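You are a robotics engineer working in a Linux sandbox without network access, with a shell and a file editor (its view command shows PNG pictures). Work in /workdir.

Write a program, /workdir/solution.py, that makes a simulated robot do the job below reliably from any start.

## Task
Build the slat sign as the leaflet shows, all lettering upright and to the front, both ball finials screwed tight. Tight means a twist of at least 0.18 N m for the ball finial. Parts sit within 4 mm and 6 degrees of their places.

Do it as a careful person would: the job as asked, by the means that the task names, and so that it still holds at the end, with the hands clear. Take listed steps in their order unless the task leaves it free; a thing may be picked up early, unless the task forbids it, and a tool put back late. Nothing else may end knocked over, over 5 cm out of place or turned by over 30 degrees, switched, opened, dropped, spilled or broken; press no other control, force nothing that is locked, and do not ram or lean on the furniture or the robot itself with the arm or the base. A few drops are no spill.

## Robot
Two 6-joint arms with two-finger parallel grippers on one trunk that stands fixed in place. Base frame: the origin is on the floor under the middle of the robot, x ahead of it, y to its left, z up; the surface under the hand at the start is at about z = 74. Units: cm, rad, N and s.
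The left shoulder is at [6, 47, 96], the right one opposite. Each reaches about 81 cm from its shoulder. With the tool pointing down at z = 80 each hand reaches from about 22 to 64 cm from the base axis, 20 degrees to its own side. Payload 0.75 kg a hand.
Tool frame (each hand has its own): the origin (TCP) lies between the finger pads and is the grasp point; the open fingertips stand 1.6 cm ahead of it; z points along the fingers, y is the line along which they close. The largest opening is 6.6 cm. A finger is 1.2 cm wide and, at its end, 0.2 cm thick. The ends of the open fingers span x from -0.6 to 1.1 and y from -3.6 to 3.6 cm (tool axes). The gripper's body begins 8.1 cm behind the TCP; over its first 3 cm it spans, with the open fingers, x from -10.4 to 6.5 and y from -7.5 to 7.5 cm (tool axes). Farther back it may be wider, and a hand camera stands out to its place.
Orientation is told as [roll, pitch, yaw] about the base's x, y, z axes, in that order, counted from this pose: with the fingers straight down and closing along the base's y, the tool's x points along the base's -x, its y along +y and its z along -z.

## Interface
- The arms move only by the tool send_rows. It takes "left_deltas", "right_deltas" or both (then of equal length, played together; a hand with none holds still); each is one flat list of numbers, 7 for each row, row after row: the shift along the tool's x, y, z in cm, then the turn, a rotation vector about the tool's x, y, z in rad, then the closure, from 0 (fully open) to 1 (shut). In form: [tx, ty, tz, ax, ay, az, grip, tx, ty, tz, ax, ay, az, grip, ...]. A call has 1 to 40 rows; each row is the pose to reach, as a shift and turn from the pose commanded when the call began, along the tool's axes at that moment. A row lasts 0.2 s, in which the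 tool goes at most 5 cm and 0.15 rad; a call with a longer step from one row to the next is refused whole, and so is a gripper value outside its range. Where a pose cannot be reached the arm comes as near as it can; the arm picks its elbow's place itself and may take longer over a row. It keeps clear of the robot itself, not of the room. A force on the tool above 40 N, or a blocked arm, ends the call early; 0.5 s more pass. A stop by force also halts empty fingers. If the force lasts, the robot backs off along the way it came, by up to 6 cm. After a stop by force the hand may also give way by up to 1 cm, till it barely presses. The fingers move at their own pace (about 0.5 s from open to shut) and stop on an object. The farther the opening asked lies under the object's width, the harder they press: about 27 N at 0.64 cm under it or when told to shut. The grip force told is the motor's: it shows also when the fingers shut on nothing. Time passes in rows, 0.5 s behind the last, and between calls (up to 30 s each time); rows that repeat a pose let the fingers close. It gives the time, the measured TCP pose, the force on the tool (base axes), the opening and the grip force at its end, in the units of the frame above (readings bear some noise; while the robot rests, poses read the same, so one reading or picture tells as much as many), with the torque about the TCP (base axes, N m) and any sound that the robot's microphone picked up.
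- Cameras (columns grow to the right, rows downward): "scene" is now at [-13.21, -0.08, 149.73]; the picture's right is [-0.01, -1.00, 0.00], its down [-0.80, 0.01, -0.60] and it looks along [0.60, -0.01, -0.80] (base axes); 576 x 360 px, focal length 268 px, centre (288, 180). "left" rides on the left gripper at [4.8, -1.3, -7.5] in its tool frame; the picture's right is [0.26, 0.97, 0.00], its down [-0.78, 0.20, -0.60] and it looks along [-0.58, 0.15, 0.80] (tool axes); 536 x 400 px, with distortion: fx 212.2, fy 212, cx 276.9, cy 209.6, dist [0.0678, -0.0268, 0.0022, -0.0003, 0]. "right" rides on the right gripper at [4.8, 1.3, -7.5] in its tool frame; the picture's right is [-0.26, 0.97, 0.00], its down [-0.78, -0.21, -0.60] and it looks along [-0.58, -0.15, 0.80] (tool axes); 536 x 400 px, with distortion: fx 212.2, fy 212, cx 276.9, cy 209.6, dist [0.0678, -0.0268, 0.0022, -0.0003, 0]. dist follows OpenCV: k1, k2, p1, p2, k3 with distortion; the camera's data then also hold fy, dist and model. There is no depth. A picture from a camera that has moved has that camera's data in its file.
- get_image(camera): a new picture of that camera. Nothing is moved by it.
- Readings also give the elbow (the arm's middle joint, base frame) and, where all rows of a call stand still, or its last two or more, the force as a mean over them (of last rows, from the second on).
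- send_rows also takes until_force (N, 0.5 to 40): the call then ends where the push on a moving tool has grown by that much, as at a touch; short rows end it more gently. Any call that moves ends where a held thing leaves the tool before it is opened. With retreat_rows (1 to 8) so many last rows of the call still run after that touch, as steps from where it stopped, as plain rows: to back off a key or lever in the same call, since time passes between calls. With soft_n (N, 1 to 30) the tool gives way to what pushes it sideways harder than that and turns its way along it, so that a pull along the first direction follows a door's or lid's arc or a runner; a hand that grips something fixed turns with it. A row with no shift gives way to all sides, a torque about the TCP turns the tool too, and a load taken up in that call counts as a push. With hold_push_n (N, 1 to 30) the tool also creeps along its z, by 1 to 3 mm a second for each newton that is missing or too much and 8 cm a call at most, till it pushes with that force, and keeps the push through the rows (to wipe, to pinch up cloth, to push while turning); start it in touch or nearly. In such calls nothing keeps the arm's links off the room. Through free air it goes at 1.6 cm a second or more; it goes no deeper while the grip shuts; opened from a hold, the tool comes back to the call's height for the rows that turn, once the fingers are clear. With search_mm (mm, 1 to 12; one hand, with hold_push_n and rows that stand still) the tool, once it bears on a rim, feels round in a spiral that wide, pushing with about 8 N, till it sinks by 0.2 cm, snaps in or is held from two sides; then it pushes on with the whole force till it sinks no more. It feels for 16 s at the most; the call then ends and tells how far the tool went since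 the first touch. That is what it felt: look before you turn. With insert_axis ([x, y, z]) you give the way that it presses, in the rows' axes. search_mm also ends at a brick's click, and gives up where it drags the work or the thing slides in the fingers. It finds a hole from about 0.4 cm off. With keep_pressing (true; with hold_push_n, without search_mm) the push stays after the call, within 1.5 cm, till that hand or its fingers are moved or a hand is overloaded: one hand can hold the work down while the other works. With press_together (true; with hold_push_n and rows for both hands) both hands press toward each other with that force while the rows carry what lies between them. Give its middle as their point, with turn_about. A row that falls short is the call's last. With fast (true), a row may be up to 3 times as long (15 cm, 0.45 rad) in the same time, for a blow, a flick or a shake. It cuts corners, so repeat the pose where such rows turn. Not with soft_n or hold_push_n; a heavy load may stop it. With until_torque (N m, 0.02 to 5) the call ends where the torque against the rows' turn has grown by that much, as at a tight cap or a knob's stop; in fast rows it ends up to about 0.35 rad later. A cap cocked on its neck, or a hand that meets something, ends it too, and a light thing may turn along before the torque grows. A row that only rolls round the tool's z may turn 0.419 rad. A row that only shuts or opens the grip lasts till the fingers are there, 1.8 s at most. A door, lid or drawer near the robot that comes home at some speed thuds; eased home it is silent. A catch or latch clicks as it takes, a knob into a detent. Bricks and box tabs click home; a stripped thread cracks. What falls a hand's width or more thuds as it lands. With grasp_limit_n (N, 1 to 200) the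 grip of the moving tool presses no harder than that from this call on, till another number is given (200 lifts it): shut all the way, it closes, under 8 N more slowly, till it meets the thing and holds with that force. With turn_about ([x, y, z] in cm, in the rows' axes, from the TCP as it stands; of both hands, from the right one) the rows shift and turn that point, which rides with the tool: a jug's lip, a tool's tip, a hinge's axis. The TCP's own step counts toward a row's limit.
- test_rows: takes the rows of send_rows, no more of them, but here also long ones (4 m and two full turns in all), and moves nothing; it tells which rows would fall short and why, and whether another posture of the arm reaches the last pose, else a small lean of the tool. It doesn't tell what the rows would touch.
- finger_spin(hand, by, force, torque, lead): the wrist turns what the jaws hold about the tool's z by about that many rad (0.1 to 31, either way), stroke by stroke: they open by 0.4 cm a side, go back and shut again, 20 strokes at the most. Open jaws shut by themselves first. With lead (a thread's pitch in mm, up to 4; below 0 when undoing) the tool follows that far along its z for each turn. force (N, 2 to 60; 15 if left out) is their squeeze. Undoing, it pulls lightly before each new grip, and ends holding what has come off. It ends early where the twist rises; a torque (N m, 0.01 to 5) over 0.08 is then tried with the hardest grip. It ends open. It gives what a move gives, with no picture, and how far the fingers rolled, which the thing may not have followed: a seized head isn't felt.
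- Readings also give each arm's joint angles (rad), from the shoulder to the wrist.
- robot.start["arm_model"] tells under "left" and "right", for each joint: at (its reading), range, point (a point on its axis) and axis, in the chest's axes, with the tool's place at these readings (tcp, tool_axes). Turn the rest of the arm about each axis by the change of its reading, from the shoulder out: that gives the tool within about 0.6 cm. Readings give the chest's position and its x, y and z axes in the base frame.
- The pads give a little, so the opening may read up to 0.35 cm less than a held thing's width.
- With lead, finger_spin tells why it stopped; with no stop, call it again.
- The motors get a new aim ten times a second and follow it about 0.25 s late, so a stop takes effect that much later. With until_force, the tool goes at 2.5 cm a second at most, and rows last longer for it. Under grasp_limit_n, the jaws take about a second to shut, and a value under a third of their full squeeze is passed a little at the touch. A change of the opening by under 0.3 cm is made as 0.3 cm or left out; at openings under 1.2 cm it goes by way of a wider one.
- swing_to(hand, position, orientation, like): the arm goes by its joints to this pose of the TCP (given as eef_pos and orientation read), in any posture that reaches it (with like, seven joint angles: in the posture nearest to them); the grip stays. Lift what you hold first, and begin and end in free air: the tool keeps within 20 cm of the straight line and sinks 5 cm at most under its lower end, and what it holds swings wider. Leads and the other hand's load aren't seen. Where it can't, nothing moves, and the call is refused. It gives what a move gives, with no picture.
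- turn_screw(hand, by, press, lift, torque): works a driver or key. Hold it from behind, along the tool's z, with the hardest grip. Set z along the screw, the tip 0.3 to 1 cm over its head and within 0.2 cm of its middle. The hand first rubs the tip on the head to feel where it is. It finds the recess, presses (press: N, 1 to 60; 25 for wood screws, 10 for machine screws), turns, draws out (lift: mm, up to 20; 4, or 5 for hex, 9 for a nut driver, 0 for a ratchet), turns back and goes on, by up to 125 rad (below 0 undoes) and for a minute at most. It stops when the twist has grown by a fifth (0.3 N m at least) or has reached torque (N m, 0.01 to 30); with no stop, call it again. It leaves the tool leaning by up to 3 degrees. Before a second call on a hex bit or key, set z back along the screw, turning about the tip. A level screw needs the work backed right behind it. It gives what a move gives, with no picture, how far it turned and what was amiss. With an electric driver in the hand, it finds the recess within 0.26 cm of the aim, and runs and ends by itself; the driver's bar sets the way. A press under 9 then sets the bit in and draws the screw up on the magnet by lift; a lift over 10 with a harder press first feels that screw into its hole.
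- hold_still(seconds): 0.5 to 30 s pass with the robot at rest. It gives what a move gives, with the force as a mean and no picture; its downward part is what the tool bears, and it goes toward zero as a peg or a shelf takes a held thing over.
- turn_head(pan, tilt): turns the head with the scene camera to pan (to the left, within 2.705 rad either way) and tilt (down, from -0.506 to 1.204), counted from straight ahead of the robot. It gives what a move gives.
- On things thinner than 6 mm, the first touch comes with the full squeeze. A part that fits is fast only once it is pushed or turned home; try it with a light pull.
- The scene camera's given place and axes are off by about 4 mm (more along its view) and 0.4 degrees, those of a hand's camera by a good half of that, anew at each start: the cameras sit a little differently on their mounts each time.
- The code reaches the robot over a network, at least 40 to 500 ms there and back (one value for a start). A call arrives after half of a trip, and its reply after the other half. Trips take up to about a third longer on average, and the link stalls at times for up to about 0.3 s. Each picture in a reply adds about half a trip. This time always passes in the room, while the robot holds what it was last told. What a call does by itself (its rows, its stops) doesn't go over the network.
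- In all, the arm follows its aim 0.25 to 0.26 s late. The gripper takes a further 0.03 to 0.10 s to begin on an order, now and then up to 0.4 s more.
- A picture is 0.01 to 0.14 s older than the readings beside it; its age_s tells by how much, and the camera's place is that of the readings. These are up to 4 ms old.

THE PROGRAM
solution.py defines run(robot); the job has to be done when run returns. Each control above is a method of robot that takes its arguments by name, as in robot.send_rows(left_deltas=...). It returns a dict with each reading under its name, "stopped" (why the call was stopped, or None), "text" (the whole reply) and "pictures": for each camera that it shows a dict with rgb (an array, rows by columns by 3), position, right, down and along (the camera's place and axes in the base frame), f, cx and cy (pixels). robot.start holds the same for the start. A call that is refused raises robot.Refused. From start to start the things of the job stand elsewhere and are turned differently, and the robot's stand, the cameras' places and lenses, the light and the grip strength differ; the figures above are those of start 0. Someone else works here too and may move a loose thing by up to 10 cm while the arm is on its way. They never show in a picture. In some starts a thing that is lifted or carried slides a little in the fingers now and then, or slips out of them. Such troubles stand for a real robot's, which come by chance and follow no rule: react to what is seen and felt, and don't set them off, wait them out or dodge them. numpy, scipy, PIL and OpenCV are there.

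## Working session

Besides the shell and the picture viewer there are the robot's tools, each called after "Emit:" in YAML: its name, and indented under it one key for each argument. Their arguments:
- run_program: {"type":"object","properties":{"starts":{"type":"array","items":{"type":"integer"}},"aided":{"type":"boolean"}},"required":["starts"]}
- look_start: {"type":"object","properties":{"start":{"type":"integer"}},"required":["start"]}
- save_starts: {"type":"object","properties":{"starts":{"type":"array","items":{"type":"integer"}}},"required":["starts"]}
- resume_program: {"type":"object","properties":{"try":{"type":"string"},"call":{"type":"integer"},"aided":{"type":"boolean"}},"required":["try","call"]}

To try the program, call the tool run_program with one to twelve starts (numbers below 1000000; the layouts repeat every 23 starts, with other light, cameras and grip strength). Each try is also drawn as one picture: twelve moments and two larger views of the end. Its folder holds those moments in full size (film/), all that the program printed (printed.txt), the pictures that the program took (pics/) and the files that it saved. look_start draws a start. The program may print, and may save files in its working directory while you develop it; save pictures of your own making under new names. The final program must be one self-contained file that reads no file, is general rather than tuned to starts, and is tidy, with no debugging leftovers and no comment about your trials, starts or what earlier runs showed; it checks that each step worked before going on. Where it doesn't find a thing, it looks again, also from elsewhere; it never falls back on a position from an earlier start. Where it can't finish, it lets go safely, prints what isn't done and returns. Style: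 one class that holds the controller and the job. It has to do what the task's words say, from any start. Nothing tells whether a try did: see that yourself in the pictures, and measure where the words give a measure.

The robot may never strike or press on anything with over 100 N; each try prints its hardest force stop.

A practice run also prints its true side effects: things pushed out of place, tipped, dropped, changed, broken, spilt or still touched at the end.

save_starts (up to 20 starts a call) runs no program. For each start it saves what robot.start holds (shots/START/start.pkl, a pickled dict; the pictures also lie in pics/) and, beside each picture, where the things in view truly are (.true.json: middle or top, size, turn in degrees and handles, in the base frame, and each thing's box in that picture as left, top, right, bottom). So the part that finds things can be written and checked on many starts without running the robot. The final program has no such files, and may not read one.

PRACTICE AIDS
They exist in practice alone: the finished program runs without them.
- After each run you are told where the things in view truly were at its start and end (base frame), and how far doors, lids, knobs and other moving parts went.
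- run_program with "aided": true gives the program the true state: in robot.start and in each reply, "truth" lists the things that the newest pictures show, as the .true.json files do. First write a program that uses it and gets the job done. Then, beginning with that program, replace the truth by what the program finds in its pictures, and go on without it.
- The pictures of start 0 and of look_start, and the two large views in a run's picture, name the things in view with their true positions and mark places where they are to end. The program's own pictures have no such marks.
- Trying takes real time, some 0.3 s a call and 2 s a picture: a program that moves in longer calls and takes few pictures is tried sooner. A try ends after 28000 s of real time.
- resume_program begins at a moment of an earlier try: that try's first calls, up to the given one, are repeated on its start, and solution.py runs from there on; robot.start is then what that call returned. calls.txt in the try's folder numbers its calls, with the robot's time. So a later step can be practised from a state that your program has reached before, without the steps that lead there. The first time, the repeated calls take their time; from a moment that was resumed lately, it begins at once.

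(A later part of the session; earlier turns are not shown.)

```bash
cd /workdir && cat src/30_vision.py src/45_look.py
```

```text
# ---------------------------------------------------------------------------------------------
# Pictures.

def view_of(picture, camera):
    rgb = np.asarray(picture["rgb"], np.float32)
    return SimpleNamespace(
        camera=camera, rgb=rgb, image=cv2.GaussianBlur(rgb, (0, 0), 0.6), oriented=None, tints=None,
        size=np.array(rgb.shape[1::-1]), dist=np.array(picture.get("dist", np.zeros(5)), float),
        focal=np.array([picture["f"], picture.get("fy", picture["f"])]),
        centre=np.array([picture["cx"], picture["cy"]]) - 0.5)


def camera_pose(picture):
    axes = np.array([picture["right"], picture["down"], picture["along"]]).T
    return pose(picture["position"], Rotation.from_matrix(axes).as_matrix())


def project(view, points, camera=None):
    """The pixels of points in the base frame, and which of them lie in the picture."""
    local = apply(inv(view.camera.world if camera is None else camera), points)
    x, y = np.moveaxis(local[..., :2] / np.maximum(local[..., 2:], 1e-3), -1, 0)
    k1, k2, p1, p2, k3 = view.dist
    ahead = (local[..., 2] > 1) & (x * x + y * y < 2.8)
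    r = np.minimum(x * x + y * y, 2.8)
    gain = 1 + r * (k1 + r * (k2 + r * k3))
    bent = np.stack([x * gain + 2 * p1 * x * y + p2 * (r + 2 * x * x),
                     y * gain + 2 * p2 * x * y + p1 * (r + 2 * y * y)], -1)
    pixels = np.clip(bent * view.focal + view.centre, -3000, 3000)
    return pixels, ahead & (pixels > 3).all(-1) & (pixels < view.size - 4).all(-1)


def sample(image, pixels):
    table = np.asarray(pixels, np.float32).reshape(len(pixels), -1, 2)
    values = cv2.remap(image, table, None, cv2.INTER_LINEAR, borderMode=cv2.BORDER_REPLICATE)
    return values.reshape(pixels.shape[:-1] + image.shape[2:])


def hidden(eye, points, nodes):
    """Which points lie behind a solid of these nodes."""
    out = np.zeros(len(points), bool)
    for node in nodes:
        back = inv(node.world)
        start, form = apply(back, eye), node.shape
        rays = apply(back, points) - start
        share = np.clip(rays @ (form.middle - start) / (rays * rays).sum(1), 0, 1)
        near = ~out & (length(start + share[:, None] * rays - form.middle) < form.radius)
        if near.any():
            rate = rays[near] @ form.planes[:, :3].T
            gap = form.planes[:, :3] @ start + form.planes[:, 3] + 0.01
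            cross = -gap / np.where(np.abs(rate) < 1e-9, 1e-9, rate)
            firsts = np.cumsum([0] + form.counts[:-1])
            enter = np.maximum.reduceat(np.where(rate <= -1e-9, cross, 0), firsts, 1)
            leave = np.minimum.reduceat(np.where(rate > -1e-9, cross, 9), firsts, 1)
            reach = 1 - 0.03 / length(rays[near])[:, None]
            out[near] = ((enter > 0) & (enter < np.minimum(leave, reach))).any(1)
    return out


def marks_of(view, nodes, blockers):
    """The edge points of these nodes that should show in a view."""
    edges = np.concatenate([node.shape.edges for node in nodes])
    owner = np.repeat(np.arange(len(nodes)), [len(node.shape.edges) for node in nodes])
    worlds = np.array([node.world for node in nodes])[owner]
    turned = np.einsum("nab,nkb->nka", worlds[:, :3, :3], edges[:, :5])
    points, eye = turned[:, 0] + worlds[:, :3, 3], view.camera.world[:3, 3]
    facing = np.einsum("na,nfa->nf", unit(eye - points), turned[:, 2:4])
    smooth = edges[:, 5, 1] > 0
    pixels, shown = project(view, points)
    shown &= np.where(smooth, facing.prod(1) < 0, facing.max(1) > 0.03)
    shown[shown] = ~hidden(eye, points[shown], blockers)
    along, darker = (project(view, points + 0.01 * turned[:, k])[0] - pixels for k in (1, 4))
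    normals = unit(along) @ np.array([[0.0, 1], [-1, 0]])
    weights = np.minimum(1, length(along) * 100 * edges[:, 5, 0] / 3)
    weights *= np.where(smooth, 1, np.clip(np.abs(facing).min(1) / 0.2, 0.15, 1))
    return SimpleNamespace(
        nodes=nodes, owner=owner[shown], local=edges[shown, 0], normals=normals[shown],
        weights=weights[shown], dark=np.sign((darker * normals).sum(1).round(6))[shown])


def trace(view, marks):
    """The marks' pixels, and how these follow a small motion given in the base frame."""
    worlds = np.array([node.world for node in marks.nodes])[marks.owner]
    points = np.einsum("nab,nb->na", worlds[:, :3, :3], marks.local) + worlds[:, :3, 3]
    pixels = project(view, points + 0.01 * np.array([0 * X, X, Y, Z])[:, None])[0]
    slope = np.moveaxis(pixels[1:] - pixels[0], 0, -1) * 100
    return pixels[0], np.concatenate([slope, np.cross(points[:, None], slope)], -1)


def edges_near(view, pixels, marks, radius):
    """How far along each mark's normal the likeliest edge lies, and its strength from 0 to 1."""
    steps = np.arange(-radius - 1, radius + 1.01, 0.5)
    line = pixels[:, None] + steps[:, None] * marks.normals[:, None]
    aside = marks.normals[:, None, ::-1] * (1, -1)
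    profile = sum(sample(view.image, line + k * aside) for k in (-1, 0, 1)) / 3
    slope = profile[:, 2:] - profile[:, :-2]
    size = length(slope) * (slope.sum(2) * marks.dark[:, None] <= 0)
    mid, before, after = size[:, 1:-1], size[:, :-2], size[:, 2:]
    contrast = mid / np.sqrt(profile[:, 2:-2].mean(2) / 100 + 0.1)
    merit = np.where((mid >= before) & (mid > after), contrast / (contrast + 12), 0)
    best = (merit * np.exp(-0.7 * (steps[2:-2] / radius) ** 2)).argmax(1)
    pick = np.arange(len(best)), best
    bend = np.minimum(before[pick] + after[pick] - 2 * mid[pick], -1e-6)
    offsets = steps[2:-2][best] + 0.25 * np.clip((before[pick] - after[pick]) / bend, -1, 1)
    return offsets, np.clip((contrast[pick] - 2.5) / 7, 0, 1) * (merit[pick] > 0)


def oriented(view, blur):
    """Edge strength across each of 12 directions, spread by this many pixels."""
    if view.oriented is None:
        gx, gy = (cv2.Sobel(view.image, cv2.CV_32F, *d, scale=1 / 8) for d in ((1, 0), (0, 1)))
        gain = 1 / (view.image.mean(2) / 100 + 0.1)
        xx, xy, yy = ((a * b).sum(2) * gain for a, b in ((gx, gx), (gx, gy), (gy, gy)))
        across = [np.maximum(c * c * xx + 2 * c * s * xy + s * s * yy, 0)
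                  for c, s in ring(1, 24, start=0)[:12].astype(np.float32)]
        view.oriented = [a / (a + 60) * (a / (xx + yy + 1e-3)) ** 6 for a in across]
    width = 2 * int(5 * blur) + 1
    return [np.pad(cv2.GaussianBlur(m, (0, 0), blur) - 0.5 * cv2.blur(m, (width, width)), 1)
            for m in view.oriented]


def best_mixes(view, pixels, normals, modes, keep=4):
    """The likeliest mixes of the ways in which marks may be displaced, each of variance 1.

    The search begins on a coarse grid and narrows round its best points.
    """
    sizes = np.sqrt((modes ** 2).sum(1).mean(0)) + 1e-6
    bins = np.rint(np.arctan2(normals[:, 1], normals[:, 0]) * 12 / np.pi).astype(int) % 12
    step = 1.5
    while np.prod(2 * np.rint(3.3 * sizes / step) + 1) > 150000:
        step *= 1.5
    shifts = step * np.stack(grid(*(np.arange(-n, n + 1) for n in np.rint(3.3 * sizes / step))), 1)
    while True:
        shifts = shifts[length(shifts / sizes) < 4]
        mixes, maps = np.float32(shifts / sizes), oriented(view, 0.55 * step)
        scores = np.zeros(len(mixes))
        for pixel, mode, k in zip(np.float32(pixels + 1.5), np.float32(modes), bins):
            u, v = (mode @ mixes.T + pixel[:, None]).astype(int)
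            scores += maps[k][v.clip(0, view.size[1] + 1), u.clip(0, view.size[0] + 1)]
        scores = scores / len(pixels) - 0.003 / step * length(mixes) ** 2
        peaks, least = [], scores.max() - 0.4 * abs(scores.max())
        while len(peaks) < (keep if step < 2 else 25) and scores.max() >= least:
            peaks.append(shifts[scores.argmax()])
            scores[length(shifts - peaks[-1]) < 2.1 * step] = -np.inf
        if step < 2:
            return np.array(peaks) / sizes
        step /= 1.5
        around = np.stack(grid(*([-1, 0, 1] if size > step / 5 else [0] for size in sizes)), 1)
        shifts = (np.array(peaks)[:, None] + step * around).reshape(-1, len(sizes))


def likeness(tints, colour):
    """How well tints match a colour, from 0 to 1."""
    margins = np.minimum(tints - TINTS[colour][0], TINTS[colour][1] - tints) / (0.3, 0.08, 0.08)
    return np.clip(margins + 0.5, 0, 1).prod(-1)


def spots(colour, weight, xs, ys, zs):
    """Places on a thing that have a colour (its own if None), or with a weight below 0 have not."""
    points = np.stack(grid(xs, ys, zs), 1)
    return [(point, colour, weight / len(points)) for point in points]


def likely_places(view, probes, middle, reach, yaws, keep):
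    """The (match, x, y, yaw) at which the coloured spots of a thing on the table match a view best.

    A spot may be allowed several colours; each of them then counts up to its even share.
    """
    cell = 0.4
    pad = int(max(length(point[:2]) for point, _, _ in probes) / cell) + 2
    xs, ys = (m + cell * np.arange(-n - pad, n + pad + 1)
              for m, n in zip(middle, (np.array(reach) / cell).astype(int)))
    rows, columns = len(xs) - 2 * pad, len(ys) - 2 * pad
    levels = {}
    for height in {point[2] for point, _, _ in probes}:
        pixels, shown = project(view, np.stack(grid(xs, ys, TABLE + height), 1))
        tints = sample(view.tints, pixels.reshape(len(xs), len(ys), 2))
        levels[height] = np.where(shown.reshape(len(xs), -1, 1), tints, 9)
    total, most = np.zeros((len(yaws), rows, columns), np.float32), 0
    for colour in sorted({colour for _, colours, _ in probes for colour in colours}):
        own = [probe for probe in probes if colour in probe[1]]
        maps = {z: np.float32(likeness(levels[z], colour)) for z in {point[2] for point, _, _ in own}}
        share = sum(max(weight, 0) / len(colours) for _, colours, weight in own)
        for sums, axes in zip(total, rot(np.outer(yaws, Z))):
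            score = np.zeros_like(sums)
            for point, _, weight in own:
                i, j = np.rint(axes @ point / cell)[:2].astype(int) + pad
                score += weight * maps[point[2]][i:i + rows, j:j + columns]
            sums += np.minimum(score, share)
        most += share
    best, out = total.max(0) / most, []
    for _ in range(keep):
        i, j = np.unravel_index(best.argmax(), best.shape)
        out.append((best[i, j], xs[i + pad], ys[j + pad], yaws[total[:, i, j].argmax()]))
        best[max(i - 4, 0):i + 5, max(j - 4, 0):j + 5] = -1
    return out


def gaps(points, nodes):
    """About how far each point is from the nearest solid of these nodes; below 0 inside."""
    flat = points.reshape(-1, 3).astype(np.float32)
    out = np.full(len(flat), FAR, np.float32)
    for node in nodes:
        form, back = node.shape, inv(node.world).astype(np.float32)
        near = length(flat - apply(node.world, form.middle).astype(np.float32)) < form.radius + FAR
        if near.any():
            planes = form.planes.astype(np.float32) @ back
            heights = planes[:, :3] @ flat[near].T + planes[:, 3:]
            solids = np.split(heights, np.cumsum(form.counts[:-1]))
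            out[near] = np.minimum(out[near], np.min([s.max(0) for s in solids], 0))
    return out.reshape(points.shape[:-1])


def lineage(node):
    return [node] + lineage(node.parent) if node else []


def among(node, nodes):
    return any(node is other for other in nodes)


    # -------------------------------------------------------------------------------- looking

    def read(self, reply):
        """Takes over the readings of a reply."""
        self.reply = reply
        for arm in self.arms:
            axes = Rotation.from_euler("xyz", reply[arm.name + "_orientation"]).as_matrix() @ DOWN
            tool = pose(reply[arm.name + "_eef_pos"], axes)
            if arm.lens is None:
                picture = reply["pictures"][arm.name]
                arm.lens = arm.mount.rest = inv(tool) @ camera_pose(picture)
                arm.view, arm.shoulder = view_of(picture, arm.camera), arm.base.rest
            arm.width = reply[arm.name + "_grip_width"]
            arm.fingers[0].rest, arm.fingers[1].rest = shift(y=np.array([0.5, -0.5]) * arm.width)
            self.moved(arm, tool)
        self.refresh()

    def moved(self, arm, tool):
        q = joints_for(arm.side, inv(arm.shoulder) @ tool)
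        keep = np.exp(-length(q - arm.q) / 0.7)
        arm.hand.rest = untwist(keep * twist(arm.hand.rest))
        self.loosen(arm.hand, WOBBLE * np.sqrt(1 - keep ** 2), keep)
        arm.q = q

    def picture(self, arm=None):
        """A new view from a hand's camera, or else from the head's."""
        name = arm.name if arm else "scene"
        picture = self.robot.get_image(camera=name)["pictures"][name]
        if arm:
            self.moved(arm, camera_pose(picture) @ inv(arm.lens))
            self.put(arm.camera, np.eye(4), [0.008] * 3 + [0.0005] * 3, arm.mount)
        else:
            self.head.rest = camera_pose(picture)
        self.refresh()
        return view_of(picture, arm.camera if arm else self.scene)

    def blockers(self):
        return self.things(but=[self.table, self.surroundings])

    def tint(self, view):
        """Gives a view its colours, taken against the bare table's."""
        if view.tints is None:
            points = np.stack(grid(np.arange(20, 70, 1.5), np.arange(-50, 34, 1.5), TABLE), 1)
            pixels, shown = project(view, points)
            shown[shown] = ~hidden(view.camera.world[:3, 3], points[shown], self.blockers())
            pixels = pixels[shown] if shown.sum() > 20 else pixels
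            logs = np.log((view.image + 8) / (np.median(sample(view.image, pixels), 0) + 8))
            view.tints = np.float32(logs @ np.array([[1 / 3, 1, 0], [1 / 3, -1, -1], [1 / 3, 0, 1]]))

    def tints_at(self, view, frame, points):
        """The tints at those of these points of a frame that show; None if few do."""
        self.tint(view)
        points = apply(frame.world, points)
        pixels, shown = project(view, points)
        shown &= ~hidden(view.camera.world[:3, 3], points, self.blockers())
        return sample(view.tints, pixels[shown]) if shown.sum() >= max(2, len(points) / 4) else None

    def motions(self, view, nodes):
        """The errors that bear on a view of these nodes, and how each node moves with them."""
        motions = np.array([self.motion(node) for node in nodes]) - self.motion(view.camera)
        used = np.flatnonzero((np.abs(motions).max((0, 1)) > 1e-9) & (self.cov.diagonal() > 0))
        return used, motions[:, :, used]

    def guesses(self, view, nodes):
        """A few sets of errors that lay the nodes' edges near those in the picture."""
        marks = marks_of(view, nodes, self.blockers())
        if marks.weights.sum() < 3:
            return []
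        used, motions = self.motions(view, nodes)
        pixels, rows = trace(view, marks)
        pick = np.searchsorted(np.cumsum(marks.weights), np.linspace(0.002, 0.998, 300)
                               * marks.weights.sum())
        variances, axes = np.linalg.eigh(self.cov[np.ix_(used, used)])
        scales = np.sqrt(variances.clip(1e-14))
        moves = rows[pick] @ motions[marks.owner[pick]] @ (axes * scales)
        ways = np.linalg.eigh(np.tensordot(moves, moves, ((0, 1), (0, 1))))[1][:, :-7:-1]
        mixes = best_mixes(view, pixels[pick], marks.normals[pick], moves @ ways)
        return [self.cov[:, used] @ (axes / scales) @ ways @ mix for mix in mixes]

    def fit(self, view, nodes, errors, radii=(4, 3, 2.5, 2, 1.5)):
        """Refines errors till the nodes' edges lie on the picture's. Nothing is taken over yet."""
        self.refresh(errors)
        marks = marks_of(view, nodes, self.blockers())
        if not len(marks.owner):
            return None
        shown = np.bincount(marks.owner, marks.weights, len(nodes))
        weights = marks.weights / (1 + shown / 60)[marks.owner] / 0.7 ** 2
        used, motions = self.motions(view, nodes)
        cov, motions = self.cov[np.ix_(used, used)], motions[marks.owner]
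        for radius in radii:
            pixels, rows = trace(view, marks)
            rows = np.einsum("nk,nka,nam->nm", marks.normals, rows, motions, optimize=True)
            miss, strength = edges_near(view, pixels, marks, radius)
            goal = miss + rows @ errors[used]
            for _ in range(4):
                trust = weights * strength / (1 + (miss / (0.45 * radius)) ** 2) ** 2
                gain = rows.T @ (rows * trust[:, None])
                pull = np.linalg.solve(np.eye(len(used)) + gain @ cov, rows.T @ (goal * trust))
                miss = goal - rows @ (cov @ pull)
            errors = self.cov[:, used] @ pull
            self.refresh(errors)
        agreed = np.bincount(marks.owner, marks.weights * strength * np.exp(-(miss / 0.9) ** 2),
                             len(nodes))
        surprise = pull @ cov @ pull
        return SimpleNamespace(errors=errors, used=used, gain=gain, shown=shown, surprise=surprise,
                               shares=agreed / np.maximum(shown, 1e-9),
                               merit=(agreed.sum() - 0.15 * surprise) / (shown.sum() + 5))

    def best_fit(self, view, nodes):
        fits = [self.fit(view, nodes, errors) for errors in self.guesses(view, nodes)]
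        self.refresh()
        return max(filter(None, fits), key=lambda fit: fit.merit, default=None)

    def observe(self, view, nodes, search=True):
        """Corrects all frames by what a view shows of these nodes; returns those that it confirms."""
        fit = self.best_fit(view, nodes) if search else self.fit(view, nodes, np.zeros(len(self.cov)))
        if fit and fit.surprise < 60:
            nodes = [n for n, shown, share in zip(nodes, fit.shown, fit.shares)
                     if shown > 5 and share > 0.42]
            fit = nodes and self.fit(view, nodes, fit.errors, (2, 1.5))
            if fit:
                across = self.cov[:, fit.used]
                self.cov = self.cov - across @ np.linalg.solve(
                    np.eye(len(fit.used)) + fit.gain @ across[fit.used], fit.gain @ across.T)
                self.cov = (self.cov + self.cov.T) / 2
                self.refresh(fit.errors, commit=True)
                return nodes
        self.refresh()
        return []

    def find(self, view, thing, reach=None):
        """Searches a view for a thing on the table: all over, or this far round its last place."""
        self.tint(view)
        members = [thing] + self.children(thing)
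        probes = [(apply(inv(thing.world) @ member.world, point).round(2),
                   (colour,) if colour else member.colour, weight)
                  for member in members for point, colour, weight in member.probes]
        outlined = [member for member in members if len(member.shape.edges)]
        area = (thing.world[:2, 3], (reach, reach)) if reach else ((52, -6), (32, 42))
        yaws = np.arange(-90, 90, 3) * DEG + (yaw_of(thing.world) if thing.known else -np.pi / 2)
        others = self.things(but=[self.table, *members, *self.left.body, *self.right.body])
        rest, known, cov, options = thing.rest, thing.known, self.cov, []
        for match, x, y, yaw in likely_places(
                view, probes, *area, yaws[:1] if among(thing, self.finials) else yaws, 8):
            place = upright(x, y, TABLE, yaw)
            balls = thing.shape.balls
            taken = (gaps(apply(place, balls[:, :3]), others) < balls[:, 3] / 2).any()
            if match > 0.2 and not taken and len(options) < 3:
                self.cov = np.zeros_like(cov)
                self.lay(thing, place, 0.9)
                fit = self.best_fit(view, outlined)
                if fit:
                    self.refresh(fit.errors)
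                    options.append((match + fit.merit, thing.world))
        self.cov = cov.copy()
        if options:
            self.lay(thing, max(options, key=lambda option: option[0])[1], 4)
            if self.observe(view, outlined, search=False):
                return True
        thing.rest, thing.known, self.cov = rest, known, cov
        self.refresh()
        return False

    def lay(self, thing, place, sigma):
        """Takes a thing to stand on the table, near this place."""
        spin = 0 if among(thing, self.finials) else sigma / 12
        self.put(thing, upright(*place[:2, 3], TABLE, yaw_of(place)),
                 [sigma, sigma, 0.01, 0.001, 0.0005, spin])
        thing.known = True
        self.refresh()

    def read_label(self, view):
        """Turns the foot's frame so that the label is at its front, if a long side shows well."""
        foot = self.foot
        sight = unit(apply(inv(foot.world), view.camera.world[:3, 3]) - 1.8 * Z)
        middle, ends = (
            self.tints_at(view, foot, np.stack(grid(xs, 4.3 * np.sign(sight[1]), [1.4, 2.2]), 1))
            for xs in (np.linspace(-6, 6, 13), [-10, -9, 9, 10]))
        if not self.label_seen and abs(sight[1]) > 0.3 and middle is not None and ends is not None:
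            brighter = np.median(middle[:, 0]) - np.median(ends[:, 0])
            self.label_seen = not 0.15 < brighter < 0.35
            if self.label_seen and (brighter > 0.25) == (sight[1] > 0):
                self.hang(foot, None, foot.world @ turn(Z, np.pi))

    def name_colours(self, view, parts, colours):
        """Tells coloured parts apart, and lists them in the order of these colours."""
        tints = [self.tints_at(view, part, [point for point, _, weight in part.probes if weight > 0])
                 for part in parts]
        if any(tint is None for tint in tints):
            return False
        matches = np.array([[likeness(tint, colour).mean() for tint in tints] for colour in colours])
        rows, order = linear_sum_assignment(matches, maximize=True)
        if np.sort(matches[rows, order])[1] < 0.4:
            return False
        parts[:] = [parts[i] for i in order]
        for part, colour in zip(parts, colours):
            part.colour, part.name = (colour,), f"{colour} {part.name}"
        return True


    def look(self, arm, nodes):
        """Takes a picture with a hand's camera; returns those of these nodes that it confirms."""
        self.view = self.picture(arm)
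        return self.observe(self.view, [n for n in nodes if among(n, self.things())])
```

```bash
cd /workdir && cat src/50_move.py src/55_find.py src/57_handle.py
```

```text
    # --------------------------------------------------------------------------------- moving

    def posture(self, arm, tools):
        """The joint readings at which the hand truly is at these poses."""
        return joints_for(arm.side, inv(arm.base.world) @ tools @ inv(arm.hand.rest)) - arm.offsets

    def clearance(self, arm, q, ignore=(), width=None):
        """How much room the arm and its load have in each of these postures."""
        frames = arm.base.world @ chain(arm.side, np.reshape(q, (-1, 6)) + arm.offsets)
        spare = np.array([0, 0, 0, 1])
        half = (arm.width if width is None else width) / 2
        balls = [finger.shape.balls + (0, side * half, 0, 0)
                 for finger, side in zip(arm.fingers, (1, -1))]
        balls.append(arm.hand.shape.balls + 0.3 * spare)
        if arm.held:
            load = arm.held.shape.balls
            balls.append(np.c_[apply(inv(arm.hand.world) @ arm.held.world, load[:, :3]), load[:, 3]])
        balls, forearm = np.concatenate(balls), arm.links[1].shape.balls + spare
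        points = np.concatenate([apply(frames[:, 6], balls[:, :3]),
                                 apply(frames[:, 2], forearm[:, :3])], 1)
        room = np.minimum(gaps(points, self.things([*arm.body, *arm.other.body, arm.held, *ignore])),
                          gaps(points, [n for n in arm.other.body if not among(n, ignore)]) - 1.5)
        return (room - np.r_[balls[:, 3], forearm[:, 3]]).min(1)

    def choose(self, arm, paths, costs, need=0.1, enough=1.0, count=1, **options):
        """The cheapest of these joint paths that are in reach and have room, as {index: cost}."""
        reach = leeway(paths).min(1)
        costs = costs + 600 * np.maximum(0.2 - reach, 0) ** 2
        order = np.flatnonzero((reach > 0) & (np.abs(np.diff(paths, axis=1)) < 0.6).all((1, 2)))
        order, totals = order[np.argsort(costs[order])], {}
        for batch in np.array_split(order, len(order) // 60 + 1):
            if not len(batch) or (np.array([*totals.values()]) <= costs[batch[0]]).sum() >= count:
                break
            room = self.clearance(arm, paths[batch], **options).reshape(len(batch), -1).min(1)
            totals.update({i: costs[i] + 10 * max(1 - r / enough, 0)
                           for i, r in zip(batch, room) if r > need})
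        return {i: totals[i] for i in sorted(totals, key=totals.get)[:count]}

    def route(self, arm, goal):
        """Joint postures that lead to a goal through free air, or None."""
        ends = np.array([arm.q, goal])
        tools = (arm.base.world @ chain(arm.side, ends + arm.offsets))[:, 6]
        ups, backs = grid([0, 5, 12, 22], [0, 5, 12])
        lifts = self.posture(arm, shift(z=ups[1:]) @ tools[:, None] @ shift(z=-backs[1:]))
        strays = (ends[0] + self.random.random((120, 1)) * (ends[1] - ends[0])
                  + self.random.normal(size=(120, 6)) * (0.3, 0.3, 0.3, 0.4, 0.4, 0.5)
                  - (0, 0.25, 0.1, 0, 0, 0))
        stops = np.concatenate([lifts.reshape(-1, 6), strays])
        stops = stops[leeway(stops) > 0]
        stops = np.concatenate([ends, stops[self.clearance(arm, stops) > 1.5]])
        spans = length((stops[:, None] - stops) * LEVERS)
        tight = self.clearance(arm, ends)

        def free(a, b):
            way = np.linspace(stops[a], stops[b], int(spans[a, b] / 1.2) + 2)
            need = (tight + 0.12 * length((way[:, None] - ends) * LEVERS)).min(1).clip(max=2) - 0.15
            return all((self.clearance(arm, way[k]) > need[k]).all()
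                       for k in (slice(len(way) // 2 % 5, None, 5), slice(None)))

        queue, done = [(0.0, 0.0, [0])], set()
        for _ in range(1500):
            while queue and queue[0][2][-1] in done:
                heapq.heappop(queue)
            if not queue:
                break
            _, cost, way = heapq.heappop(queue)
            if len(way) == 1 or free(*way[-2:]):
                if way[-1] == 1:
                    return stops[way]
                done.add(way[-1])
                for stop in set(range(len(stops))) - done:
                    total = cost + spans[way[-1], stop] + 3
                    heapq.heappush(queue, (total + 1.3 * spans[stop, 1], total, way + [stop]))
        return None

    def send(self, arm, aims, **options):
        """Commands these poses, seen from the shoulder; tells whether nothing stopped the arm."""
        require(leeway(joints_for(arm.side, aims)).min() > -0.07, "a move is out of reach")
        rows = [arm.aim]
        for aim in aims:
            step = length(twist(inv(rows[-1]) @ aim).reshape(2, 3)) / (4.5, 0.14)
            rows += list(between(rows[-1], aim, np.linspace(0, 1, int(step.max()) + 2)[1:]))
        for batch in np.array_split(rows[1:], len(rows) // 40 + 1):
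            deltas = np.c_[twist(inv(arm.aim) @ batch), np.full(len(batch), arm.closure)]
            self.read(self.robot.send_rows(**{arm.name + "_deltas": deltas.ravel().tolist()}, **options))
            arm.aim = batch[-1]
            if self.reply["stopped"]:
                arm.aim = chain(arm.side, arm.q)[6]
                return False
        return True

    def aims(self, arm, q, heading=None, force=0 * Z, point=TIP):
        """The poses to command for these joint angles, with sag and friction made good.

        The joints are to move with this heading, and a point in the tool's frame is to bear a force.
        """
        frames = arm.base.world @ chain(arm.side, q + arm.offsets)
        moment = np.cross(apply(frames[..., 6, :, :], [point])[..., 0, :], force)
        wrench = np.concatenate([force + 0 * moment, moment], -1)
        lead = GIVE * np.einsum("...ja,...a->...j", joint_screws(arm.side, frames), wrench) / 100
        heading = np.clip(lead / 0.003, -1, 1) if heading is None else heading
        lead += arm.drag[:, 0] + heading * arm.drag[:, 1] - sag(arm.side, q)
        return chain(arm.side, q + lead)[..., 6, :, :]

    def follow(self, arm, way, pace=2.6, force=0 * Z):
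        """Moves through these postures, `pace` cm a row, with the fingertips bearing this force."""
        start = arm.q
        way = np.concatenate([[start], np.reshape(way, (-1, 6))])
        marks = np.r_[0, np.cumsum(length(np.diff(way, axis=0) * LEVERS) + 1e-9)]
        shares = np.linspace(0, 1, int(1.25 * marks[-1] / pace) + 2)
        shares = np.interp(np.r_[shares, 1], [0, 0.12, 0.85, 1], [0, 0.06, 0.94, 1])
        path = np.stack([np.interp(shares * marks[-1], marks, joint) for joint in way.T], 1)
        steps = np.diff(path, axis=0)
        steps[-1] = steps[-2]
        heading = np.clip(steps * len(steps) / 0.003, -1, 1)
        done = self.send(arm, self.aims(arm, path[1:], heading, force))
        if done and not force.any():
            self.learn_drag(arm, start, heading[-1])
        return done

    def slide(self, arm, step, point=None, pace=0.5, free=True):
        """Shifts a point that rides with the hand; returns by how much it fell short.

        The aim is not turned, which keeps the wrist steady. A joint stays put till its aim leaves
        a band of friction, so the aims are sought at which such joints take the point there.
        """
        point = arm.hand.world[:3, 3] if point is None else point
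        start, local = arm.q, apply(inv(arm.joints.world), point)
        count = int(length(step) / pace) + 1
        steps = np.outer(np.r_[1:count + 1, count] / count, step)
        aims = pose(arm.aim[:3, 3] + steps, arm.aim[:3, :3])
        lag = sag(arm.side, joints_for(arm.side, aims)) - arm.drag[:, 0]
        for _ in range(50):
            rests = joints_for(arm.side, aims) + lag
            q = np.clip(start, rests - arm.drag[:, 1], rests + arm.drag[:, 1])
            tools = arm.base.world @ chain(arm.side, q + arm.offsets)[:, 6]
            aims[:, :3, 3] += 0.7 * np.clip(point + steps - apply(tools, [local])[:, 0], -0.3, 0.3)
        if self.send(arm, aims) and free:
            self.learn_drag(arm, start, np.sign(arm.q - start))
        return point + step - apply(arm.joints.world, local)

    def learn_drag(self, arm, start, heading):
        """Updates each joint's steady lag and its band of friction after a move through free air."""
        change = min(1.0, length(arm.q - start) / 0.6)
        arm.drag_cov += np.diag([1.5e-3, 1e-3]) ** 2 * (change + 0.1)
        lags = joints_for(arm.side, arm.aim) + sag(arm.side, arm.q) - arm.q
        for j, (steady, band) in enumerate(arm.drag):
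            slid = abs(arm.q[j] - start[j]) > 0.003 and abs(heading[j]) > 0.9
            if slid or abs(lags[j] - steady) > band:
                row = np.array([1, np.sign(heading[j] if slid else lags[j] - steady)])
                gain = arm.drag_cov[j] @ row / (row @ arm.drag_cov[j] @ row + 2e-3 ** 2)
                arm.drag[j] += gain * np.clip(lags[j] - row @ arm.drag[j], -0.008, 0.008)
                arm.drag_cov[j] -= np.outer(gain, row @ arm.drag_cov[j])
        arm.drag[:, 1] = arm.drag[:, 1].clip(0.5 * STICKING, 2 * STICKING)

    def press(self, arm, force, point=None):
        """Draws the aim ahead till a point on the hand bears this force; returns how it moved."""
        point = apply(arm.hand.world, TIP) if point is None else point
        local = apply(inv(arm.joints.world), point)
        aim = self.aims(arm, arm.q, None, force, local)
        self.send(arm, between(arm.aim, aim, [0.3, 0.6, 0.85, 1, 1]))
        return apply(arm.joints.world, local) - point

    def steer(self, arm, tool, pace=1.0):
        """Moves the hand straight to a pose."""
        way = self.posture(arm, between(arm.hand.world, tool, np.linspace(0, 1, 9)[1:]))
        return self.follow(arm, way, pace)

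    def settle(self, arm, node, goal, points, within=0.05, tilt=0.03, tries=8):
        """Brings the hand, or the part in it, to a pose in free air; mostly these points of it count.

        It returns how far they stay off sideways.
        """
        for left in range(tries, -1, -1):
            places = apply(node.world, points)
            misses = apply(goal, points) - places
            step, sideways = misses.mean(0), length(misses[:, :2]).max()
            turned = (length(twist(inv(node.world) @ goal)[3:]) > tilt * (1 + 0.3 * (tries - left))
                      or length((misses - step)[:, :2]).max() > 0.9 * within)
            if not left or (not turned and sideways < within and abs(step[2]) < 3 * within):
                return sideways
            if turned and left > 2:
                self.steer(arm, goal @ inv(node.world) @ arm.hand.world)
            else:
                self.slide(arm, step, places.mean(0))

    def travel(self, arm, goal):
        """Goes to a posture by a free way; tells whether it got there."""
        way = self.route(arm, goal)
        return way is not None and self.follow(arm, way[1:])

    def park(self, arm):
        """Draws an arm back to its own side, out of the head's view of the work."""
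        goal = self.posture(arm, pose((24, 52 * arm.side, 107), DOWN))
        return length(goal - arm.q) < 0.15 or self.travel(arm, goal)

    def anchor(self, arm, place):
        """Sends an arm to a place by its joints, which also makes its commanded pose known."""
        self.read(self.robot.swing_to(hand=arm.name, position=list(place), orientation=[0, 0, 0]))
        arm.aim = inv(arm.shoulder) @ pose(place, DOWN)

    def grip(self, arm, width, **options):
        """Sets the fingers' opening; 0 shuts them with full force."""
        arm.closure = 1 - width / OPEN
        rows = [0.0] * 6 + [arm.closure]
        self.read(self.robot.send_rows(**{arm.name + "_deltas": rows * 2}, **options))


    # ------------------------------------------------------------------------- finding things

    def lookouts(self, arm):
        """Takes an arm's camera to a few places high over the work, and yields its views."""
        for x, y, z, heading, lean in LOOKOUTS:
            tool = shift(x, y * arm.side, z) @ leaning(heading * arm.side * DEG, lean * DEG)
            if self.travel(arm, self.posture(arm, tool)):
                yield self.picture(arm)
        self.park(arm)

    def survey(self):
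        """Finds the kit from the head, then learns each arm's errors from what its camera sees."""
        for arm in self.arms:
            self.observe(arm.view, arm.fingers)
        for arm in self.arms:
            self.anchor(arm, (24, 52 * arm.side, 107))
        self.read(self.robot.turn_head(pan=0, tilt=0.85))
        view = self.picture()
        things = [self.spacer_rack, self.slat_rack, self.foot, self.post_rack, self.star_rack,
                  self.leaflet, self.rail, *self.finials]
        for thing in things:
            self.find(view, thing)
        self.read_labels(view)
        for arm in self.arms:
            for view in self.lookouts(arm):
                seen = self.observe(view, [n for n in self.parts if among(n, self.things())])
                for thing in things:
                    if seen and not thing.known:
                        self.find(view, thing)
                self.read_labels(view)
        missing = [thing.name for thing in things if not thing.known]
        require(not missing, f"the {', '.join(missing)} could not be found")

    def read_labels(self, view):
        if self.foot.known:
            self.read_label(view)
        for rack, parts, colours in ((self.slat_rack, self.slats, SLATS),
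                                     (self.star_rack, self.stars, STARS)):
            if rack.known and len(parts[0].colour) > 1:
                self.name_colours(view, parts, colours)

    def seek(self, part):
        """Searches for a part that is not where it was, with the head and then with the hands."""
        thing = lineage(part)[-1]
        for arm in self.arms:
            self.park(arm)
        views = itertools.chain([self.picture()], *map(self.lookouts, self.arms))
        require(any(self.find(view, thing, 13) or self.find(view, thing) for view in views),
                f"the {thing.name} is lost")

    def sees(self, arm, part):
        """Looks at a part and its neighbours with a hand's camera; tells whether it is in its place."""
        near = [other for other in self.parts if other.parent is part.parent is not None]
        if not among(part, self.look(arm, near or [part])):
            return False
        spots = [point for point, _, weight in part.probes if weight > 0]
        tints = self.tints_at(self.view, part, spots) if part.colour else None
        return tints is None or likeness(tints, part.colour[0]).mean() > 0.3

    # ------------------------------------------------------------------------ taking the parts

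    def hover(self, arm, tool, distance):
        """Goes to about this far behind a tool pose."""
        inward = unit((arm.base.world - tool)[:3, 3] * (1, 1, 0))
        draw, rise = grid([0, 2, 4, 7], [0, 3, -2])
        tools = pose(np.outer(draw, inward) + np.outer(rise, Z)) @ tool @ shift(z=-distance)
        postures = self.posture(arm, tools)
        return any(self.travel(arm, postures[i])
                   for i in self.choose(arm, postures[:, None], draw + np.abs(rise), 0.3, count=2))

    def come_near(self, arm, part, tool, opening):
        """Nears a part in two stages, and looks at each; tells whether the part is still there."""
        self.park(arm.other)
        self.grip(arm, opening or OPEN)
        self.loosen(lineage(part)[-1], [0.15, 0.15, 0, 0, 0, 0.01])
        for distance in (11, 4.5):
            require(self.hover(arm, tool(), distance), f"there is no way to the {part.name}")
            if not self.sees(arm, part):
                self.seek(part)
                return False
        if not opening:
            self.grip(arm, 0)
        return True

    def plan(self, parts, seats, costs, rise):
        """The best (arm, part, hold, seat) to take one of these parts and lower it to one of these seats."""
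        options = {}
        for arm, part in itertools.product(self.arms, parts):
            holds, room = part.holds, {"width": part.holds.opening, "ignore": arm.other.body}
            ways = part.world @ np.concatenate([holds.taken, shift(z=holds.lift) @ holds.taken[:, 2:]], 1)
            takes = self.choose(arm, self.posture(arm, ways), holds.costs, enough=0.3, count=200, **room)
            if takes:
                seat, hold = grid(np.arange(len(seats)), list(takes))
                ways = seats[seat, None] @ holds.held[hold]
                rises = shift(z=np.outer((rise + 0 * costs)[seat], [0.15, 0.4, 0.7, 1]))
                paths = self.posture(arm, np.concatenate([ways, rises @ ways[:, 2:]], 1))
                totals = costs[seat] + np.tile(list(takes.values()), len(seats))
                for i, cost in self.choose(arm, paths, totals, enough=0.6, **room).items():
                    options[cost] = arm, part, hold[i], seat[i]
        require(options, f"no hand can take the {parts[0].name} to its place")
        self.cost = min(options)
        return options[min(options)]

    def take(self, arm, part, hold):
        """Grips a part and lifts it; tells whether it is in the hand."""
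        holds = part.holds
        if not self.come_near(arm, part, lambda: part.world @ holds.taken[hold, 2], holds.opening):
            return False
        _, before, grasp = part.world @ holds.taken[hold]
        self.settle(arm, arm.hand, before, [TIP], 0.1)
        short = self.slide(arm, apply(grasp, TIP) - apply(arm.hand.world, TIP), apply(arm.hand.world, TIP))
        if length(short) > 0.15:
            short = self.slide(arm, short, apply(arm.hand.world, TIP))
        self.grip(arm, 0)
        print('take', part.name, arm.name, 'short', short, 'width', arm.width)
        if abs(arm.width + 0.15 - holds.width) > 0.4:
            self.let_go(arm, part, hold)
            return False
        off = twist(inv(holds.held[hold, 2] @ pose(TIP)) @ inv(part.world) @ arm.hand.world @ pose(TIP))
        self.put(arm.grasp, pose(TIP), SLIP, arm.hand)
        self.put(part, inv(holds.held[hold, 2] @ pose(TIP) @ untwist(off * (1, 0, 1, 0, 1, 0))), 0,
                 arm.grasp)
        arm.held = part
        self.slide(arm, holds.lift * Z, pace=0.8)
        seen = self.look(arm, [part])
        print('   held', len(seen), arm.width, twist(arm.grasp.rest))
        return True

    def let_go(self, arm, part, hold):
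        """Opens the fingers and draws them off a part."""
        arm.held = None
        self.grip(arm, part.holds.opening)
        way = part.world @ part.holds.held[hold]
        self.slide(arm, (way[0] - way[2])[:3, 3], pace=1)

    def clear_way(self):
        """Sets the rail and the finials aside, out of the way of the foot."""
        for part in (*self.finials, self.rail):
            x, y, yaw = grid(np.arange(23, 40, 2.0), np.arange(-50, 45, 3.0), np.arange(12) * np.pi / 6)
            seats = upright(x, y, TABLE, yaw)
            others = self.things(but=[self.table, part, *self.left.body, *self.right.body])
            points = apply(seats, part.shape.balls[:, :3])
            room = np.minimum(gaps(points, others).min(1), np.abs(points[..., 1] - SITE[1]).min(1) - 20)
            seats, y = seats[room > 3.2], y[room > 3.2]
            for _ in range(4):
                arm, _, hold, seat = self.plan([part], seats, -0.1 * np.abs(y), 3)
                if self.take(arm, part, hold):
                    break
            goal = seats[seat]
            require(self.travel(arm, self.posture(arm, shift(z=3) @ goal @ inv(part.world) @ arm.hand.world)), 'x')
            self.settle(arm, part, shift(z=1) @ goal, [0 * Z], 0.4)
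            print('down', self.slide(arm, (TABLE - 0.1 - part.world[2, 3]) * Z, free=False), self.reply[arm.name + '_ft_force'])
            self.lay(part, part.world, 0.2)
            self.let_go(arm, part, hold)
            print('set', part.name, xyt(goal), self.sees(arm, part), xyt(part.world))
```

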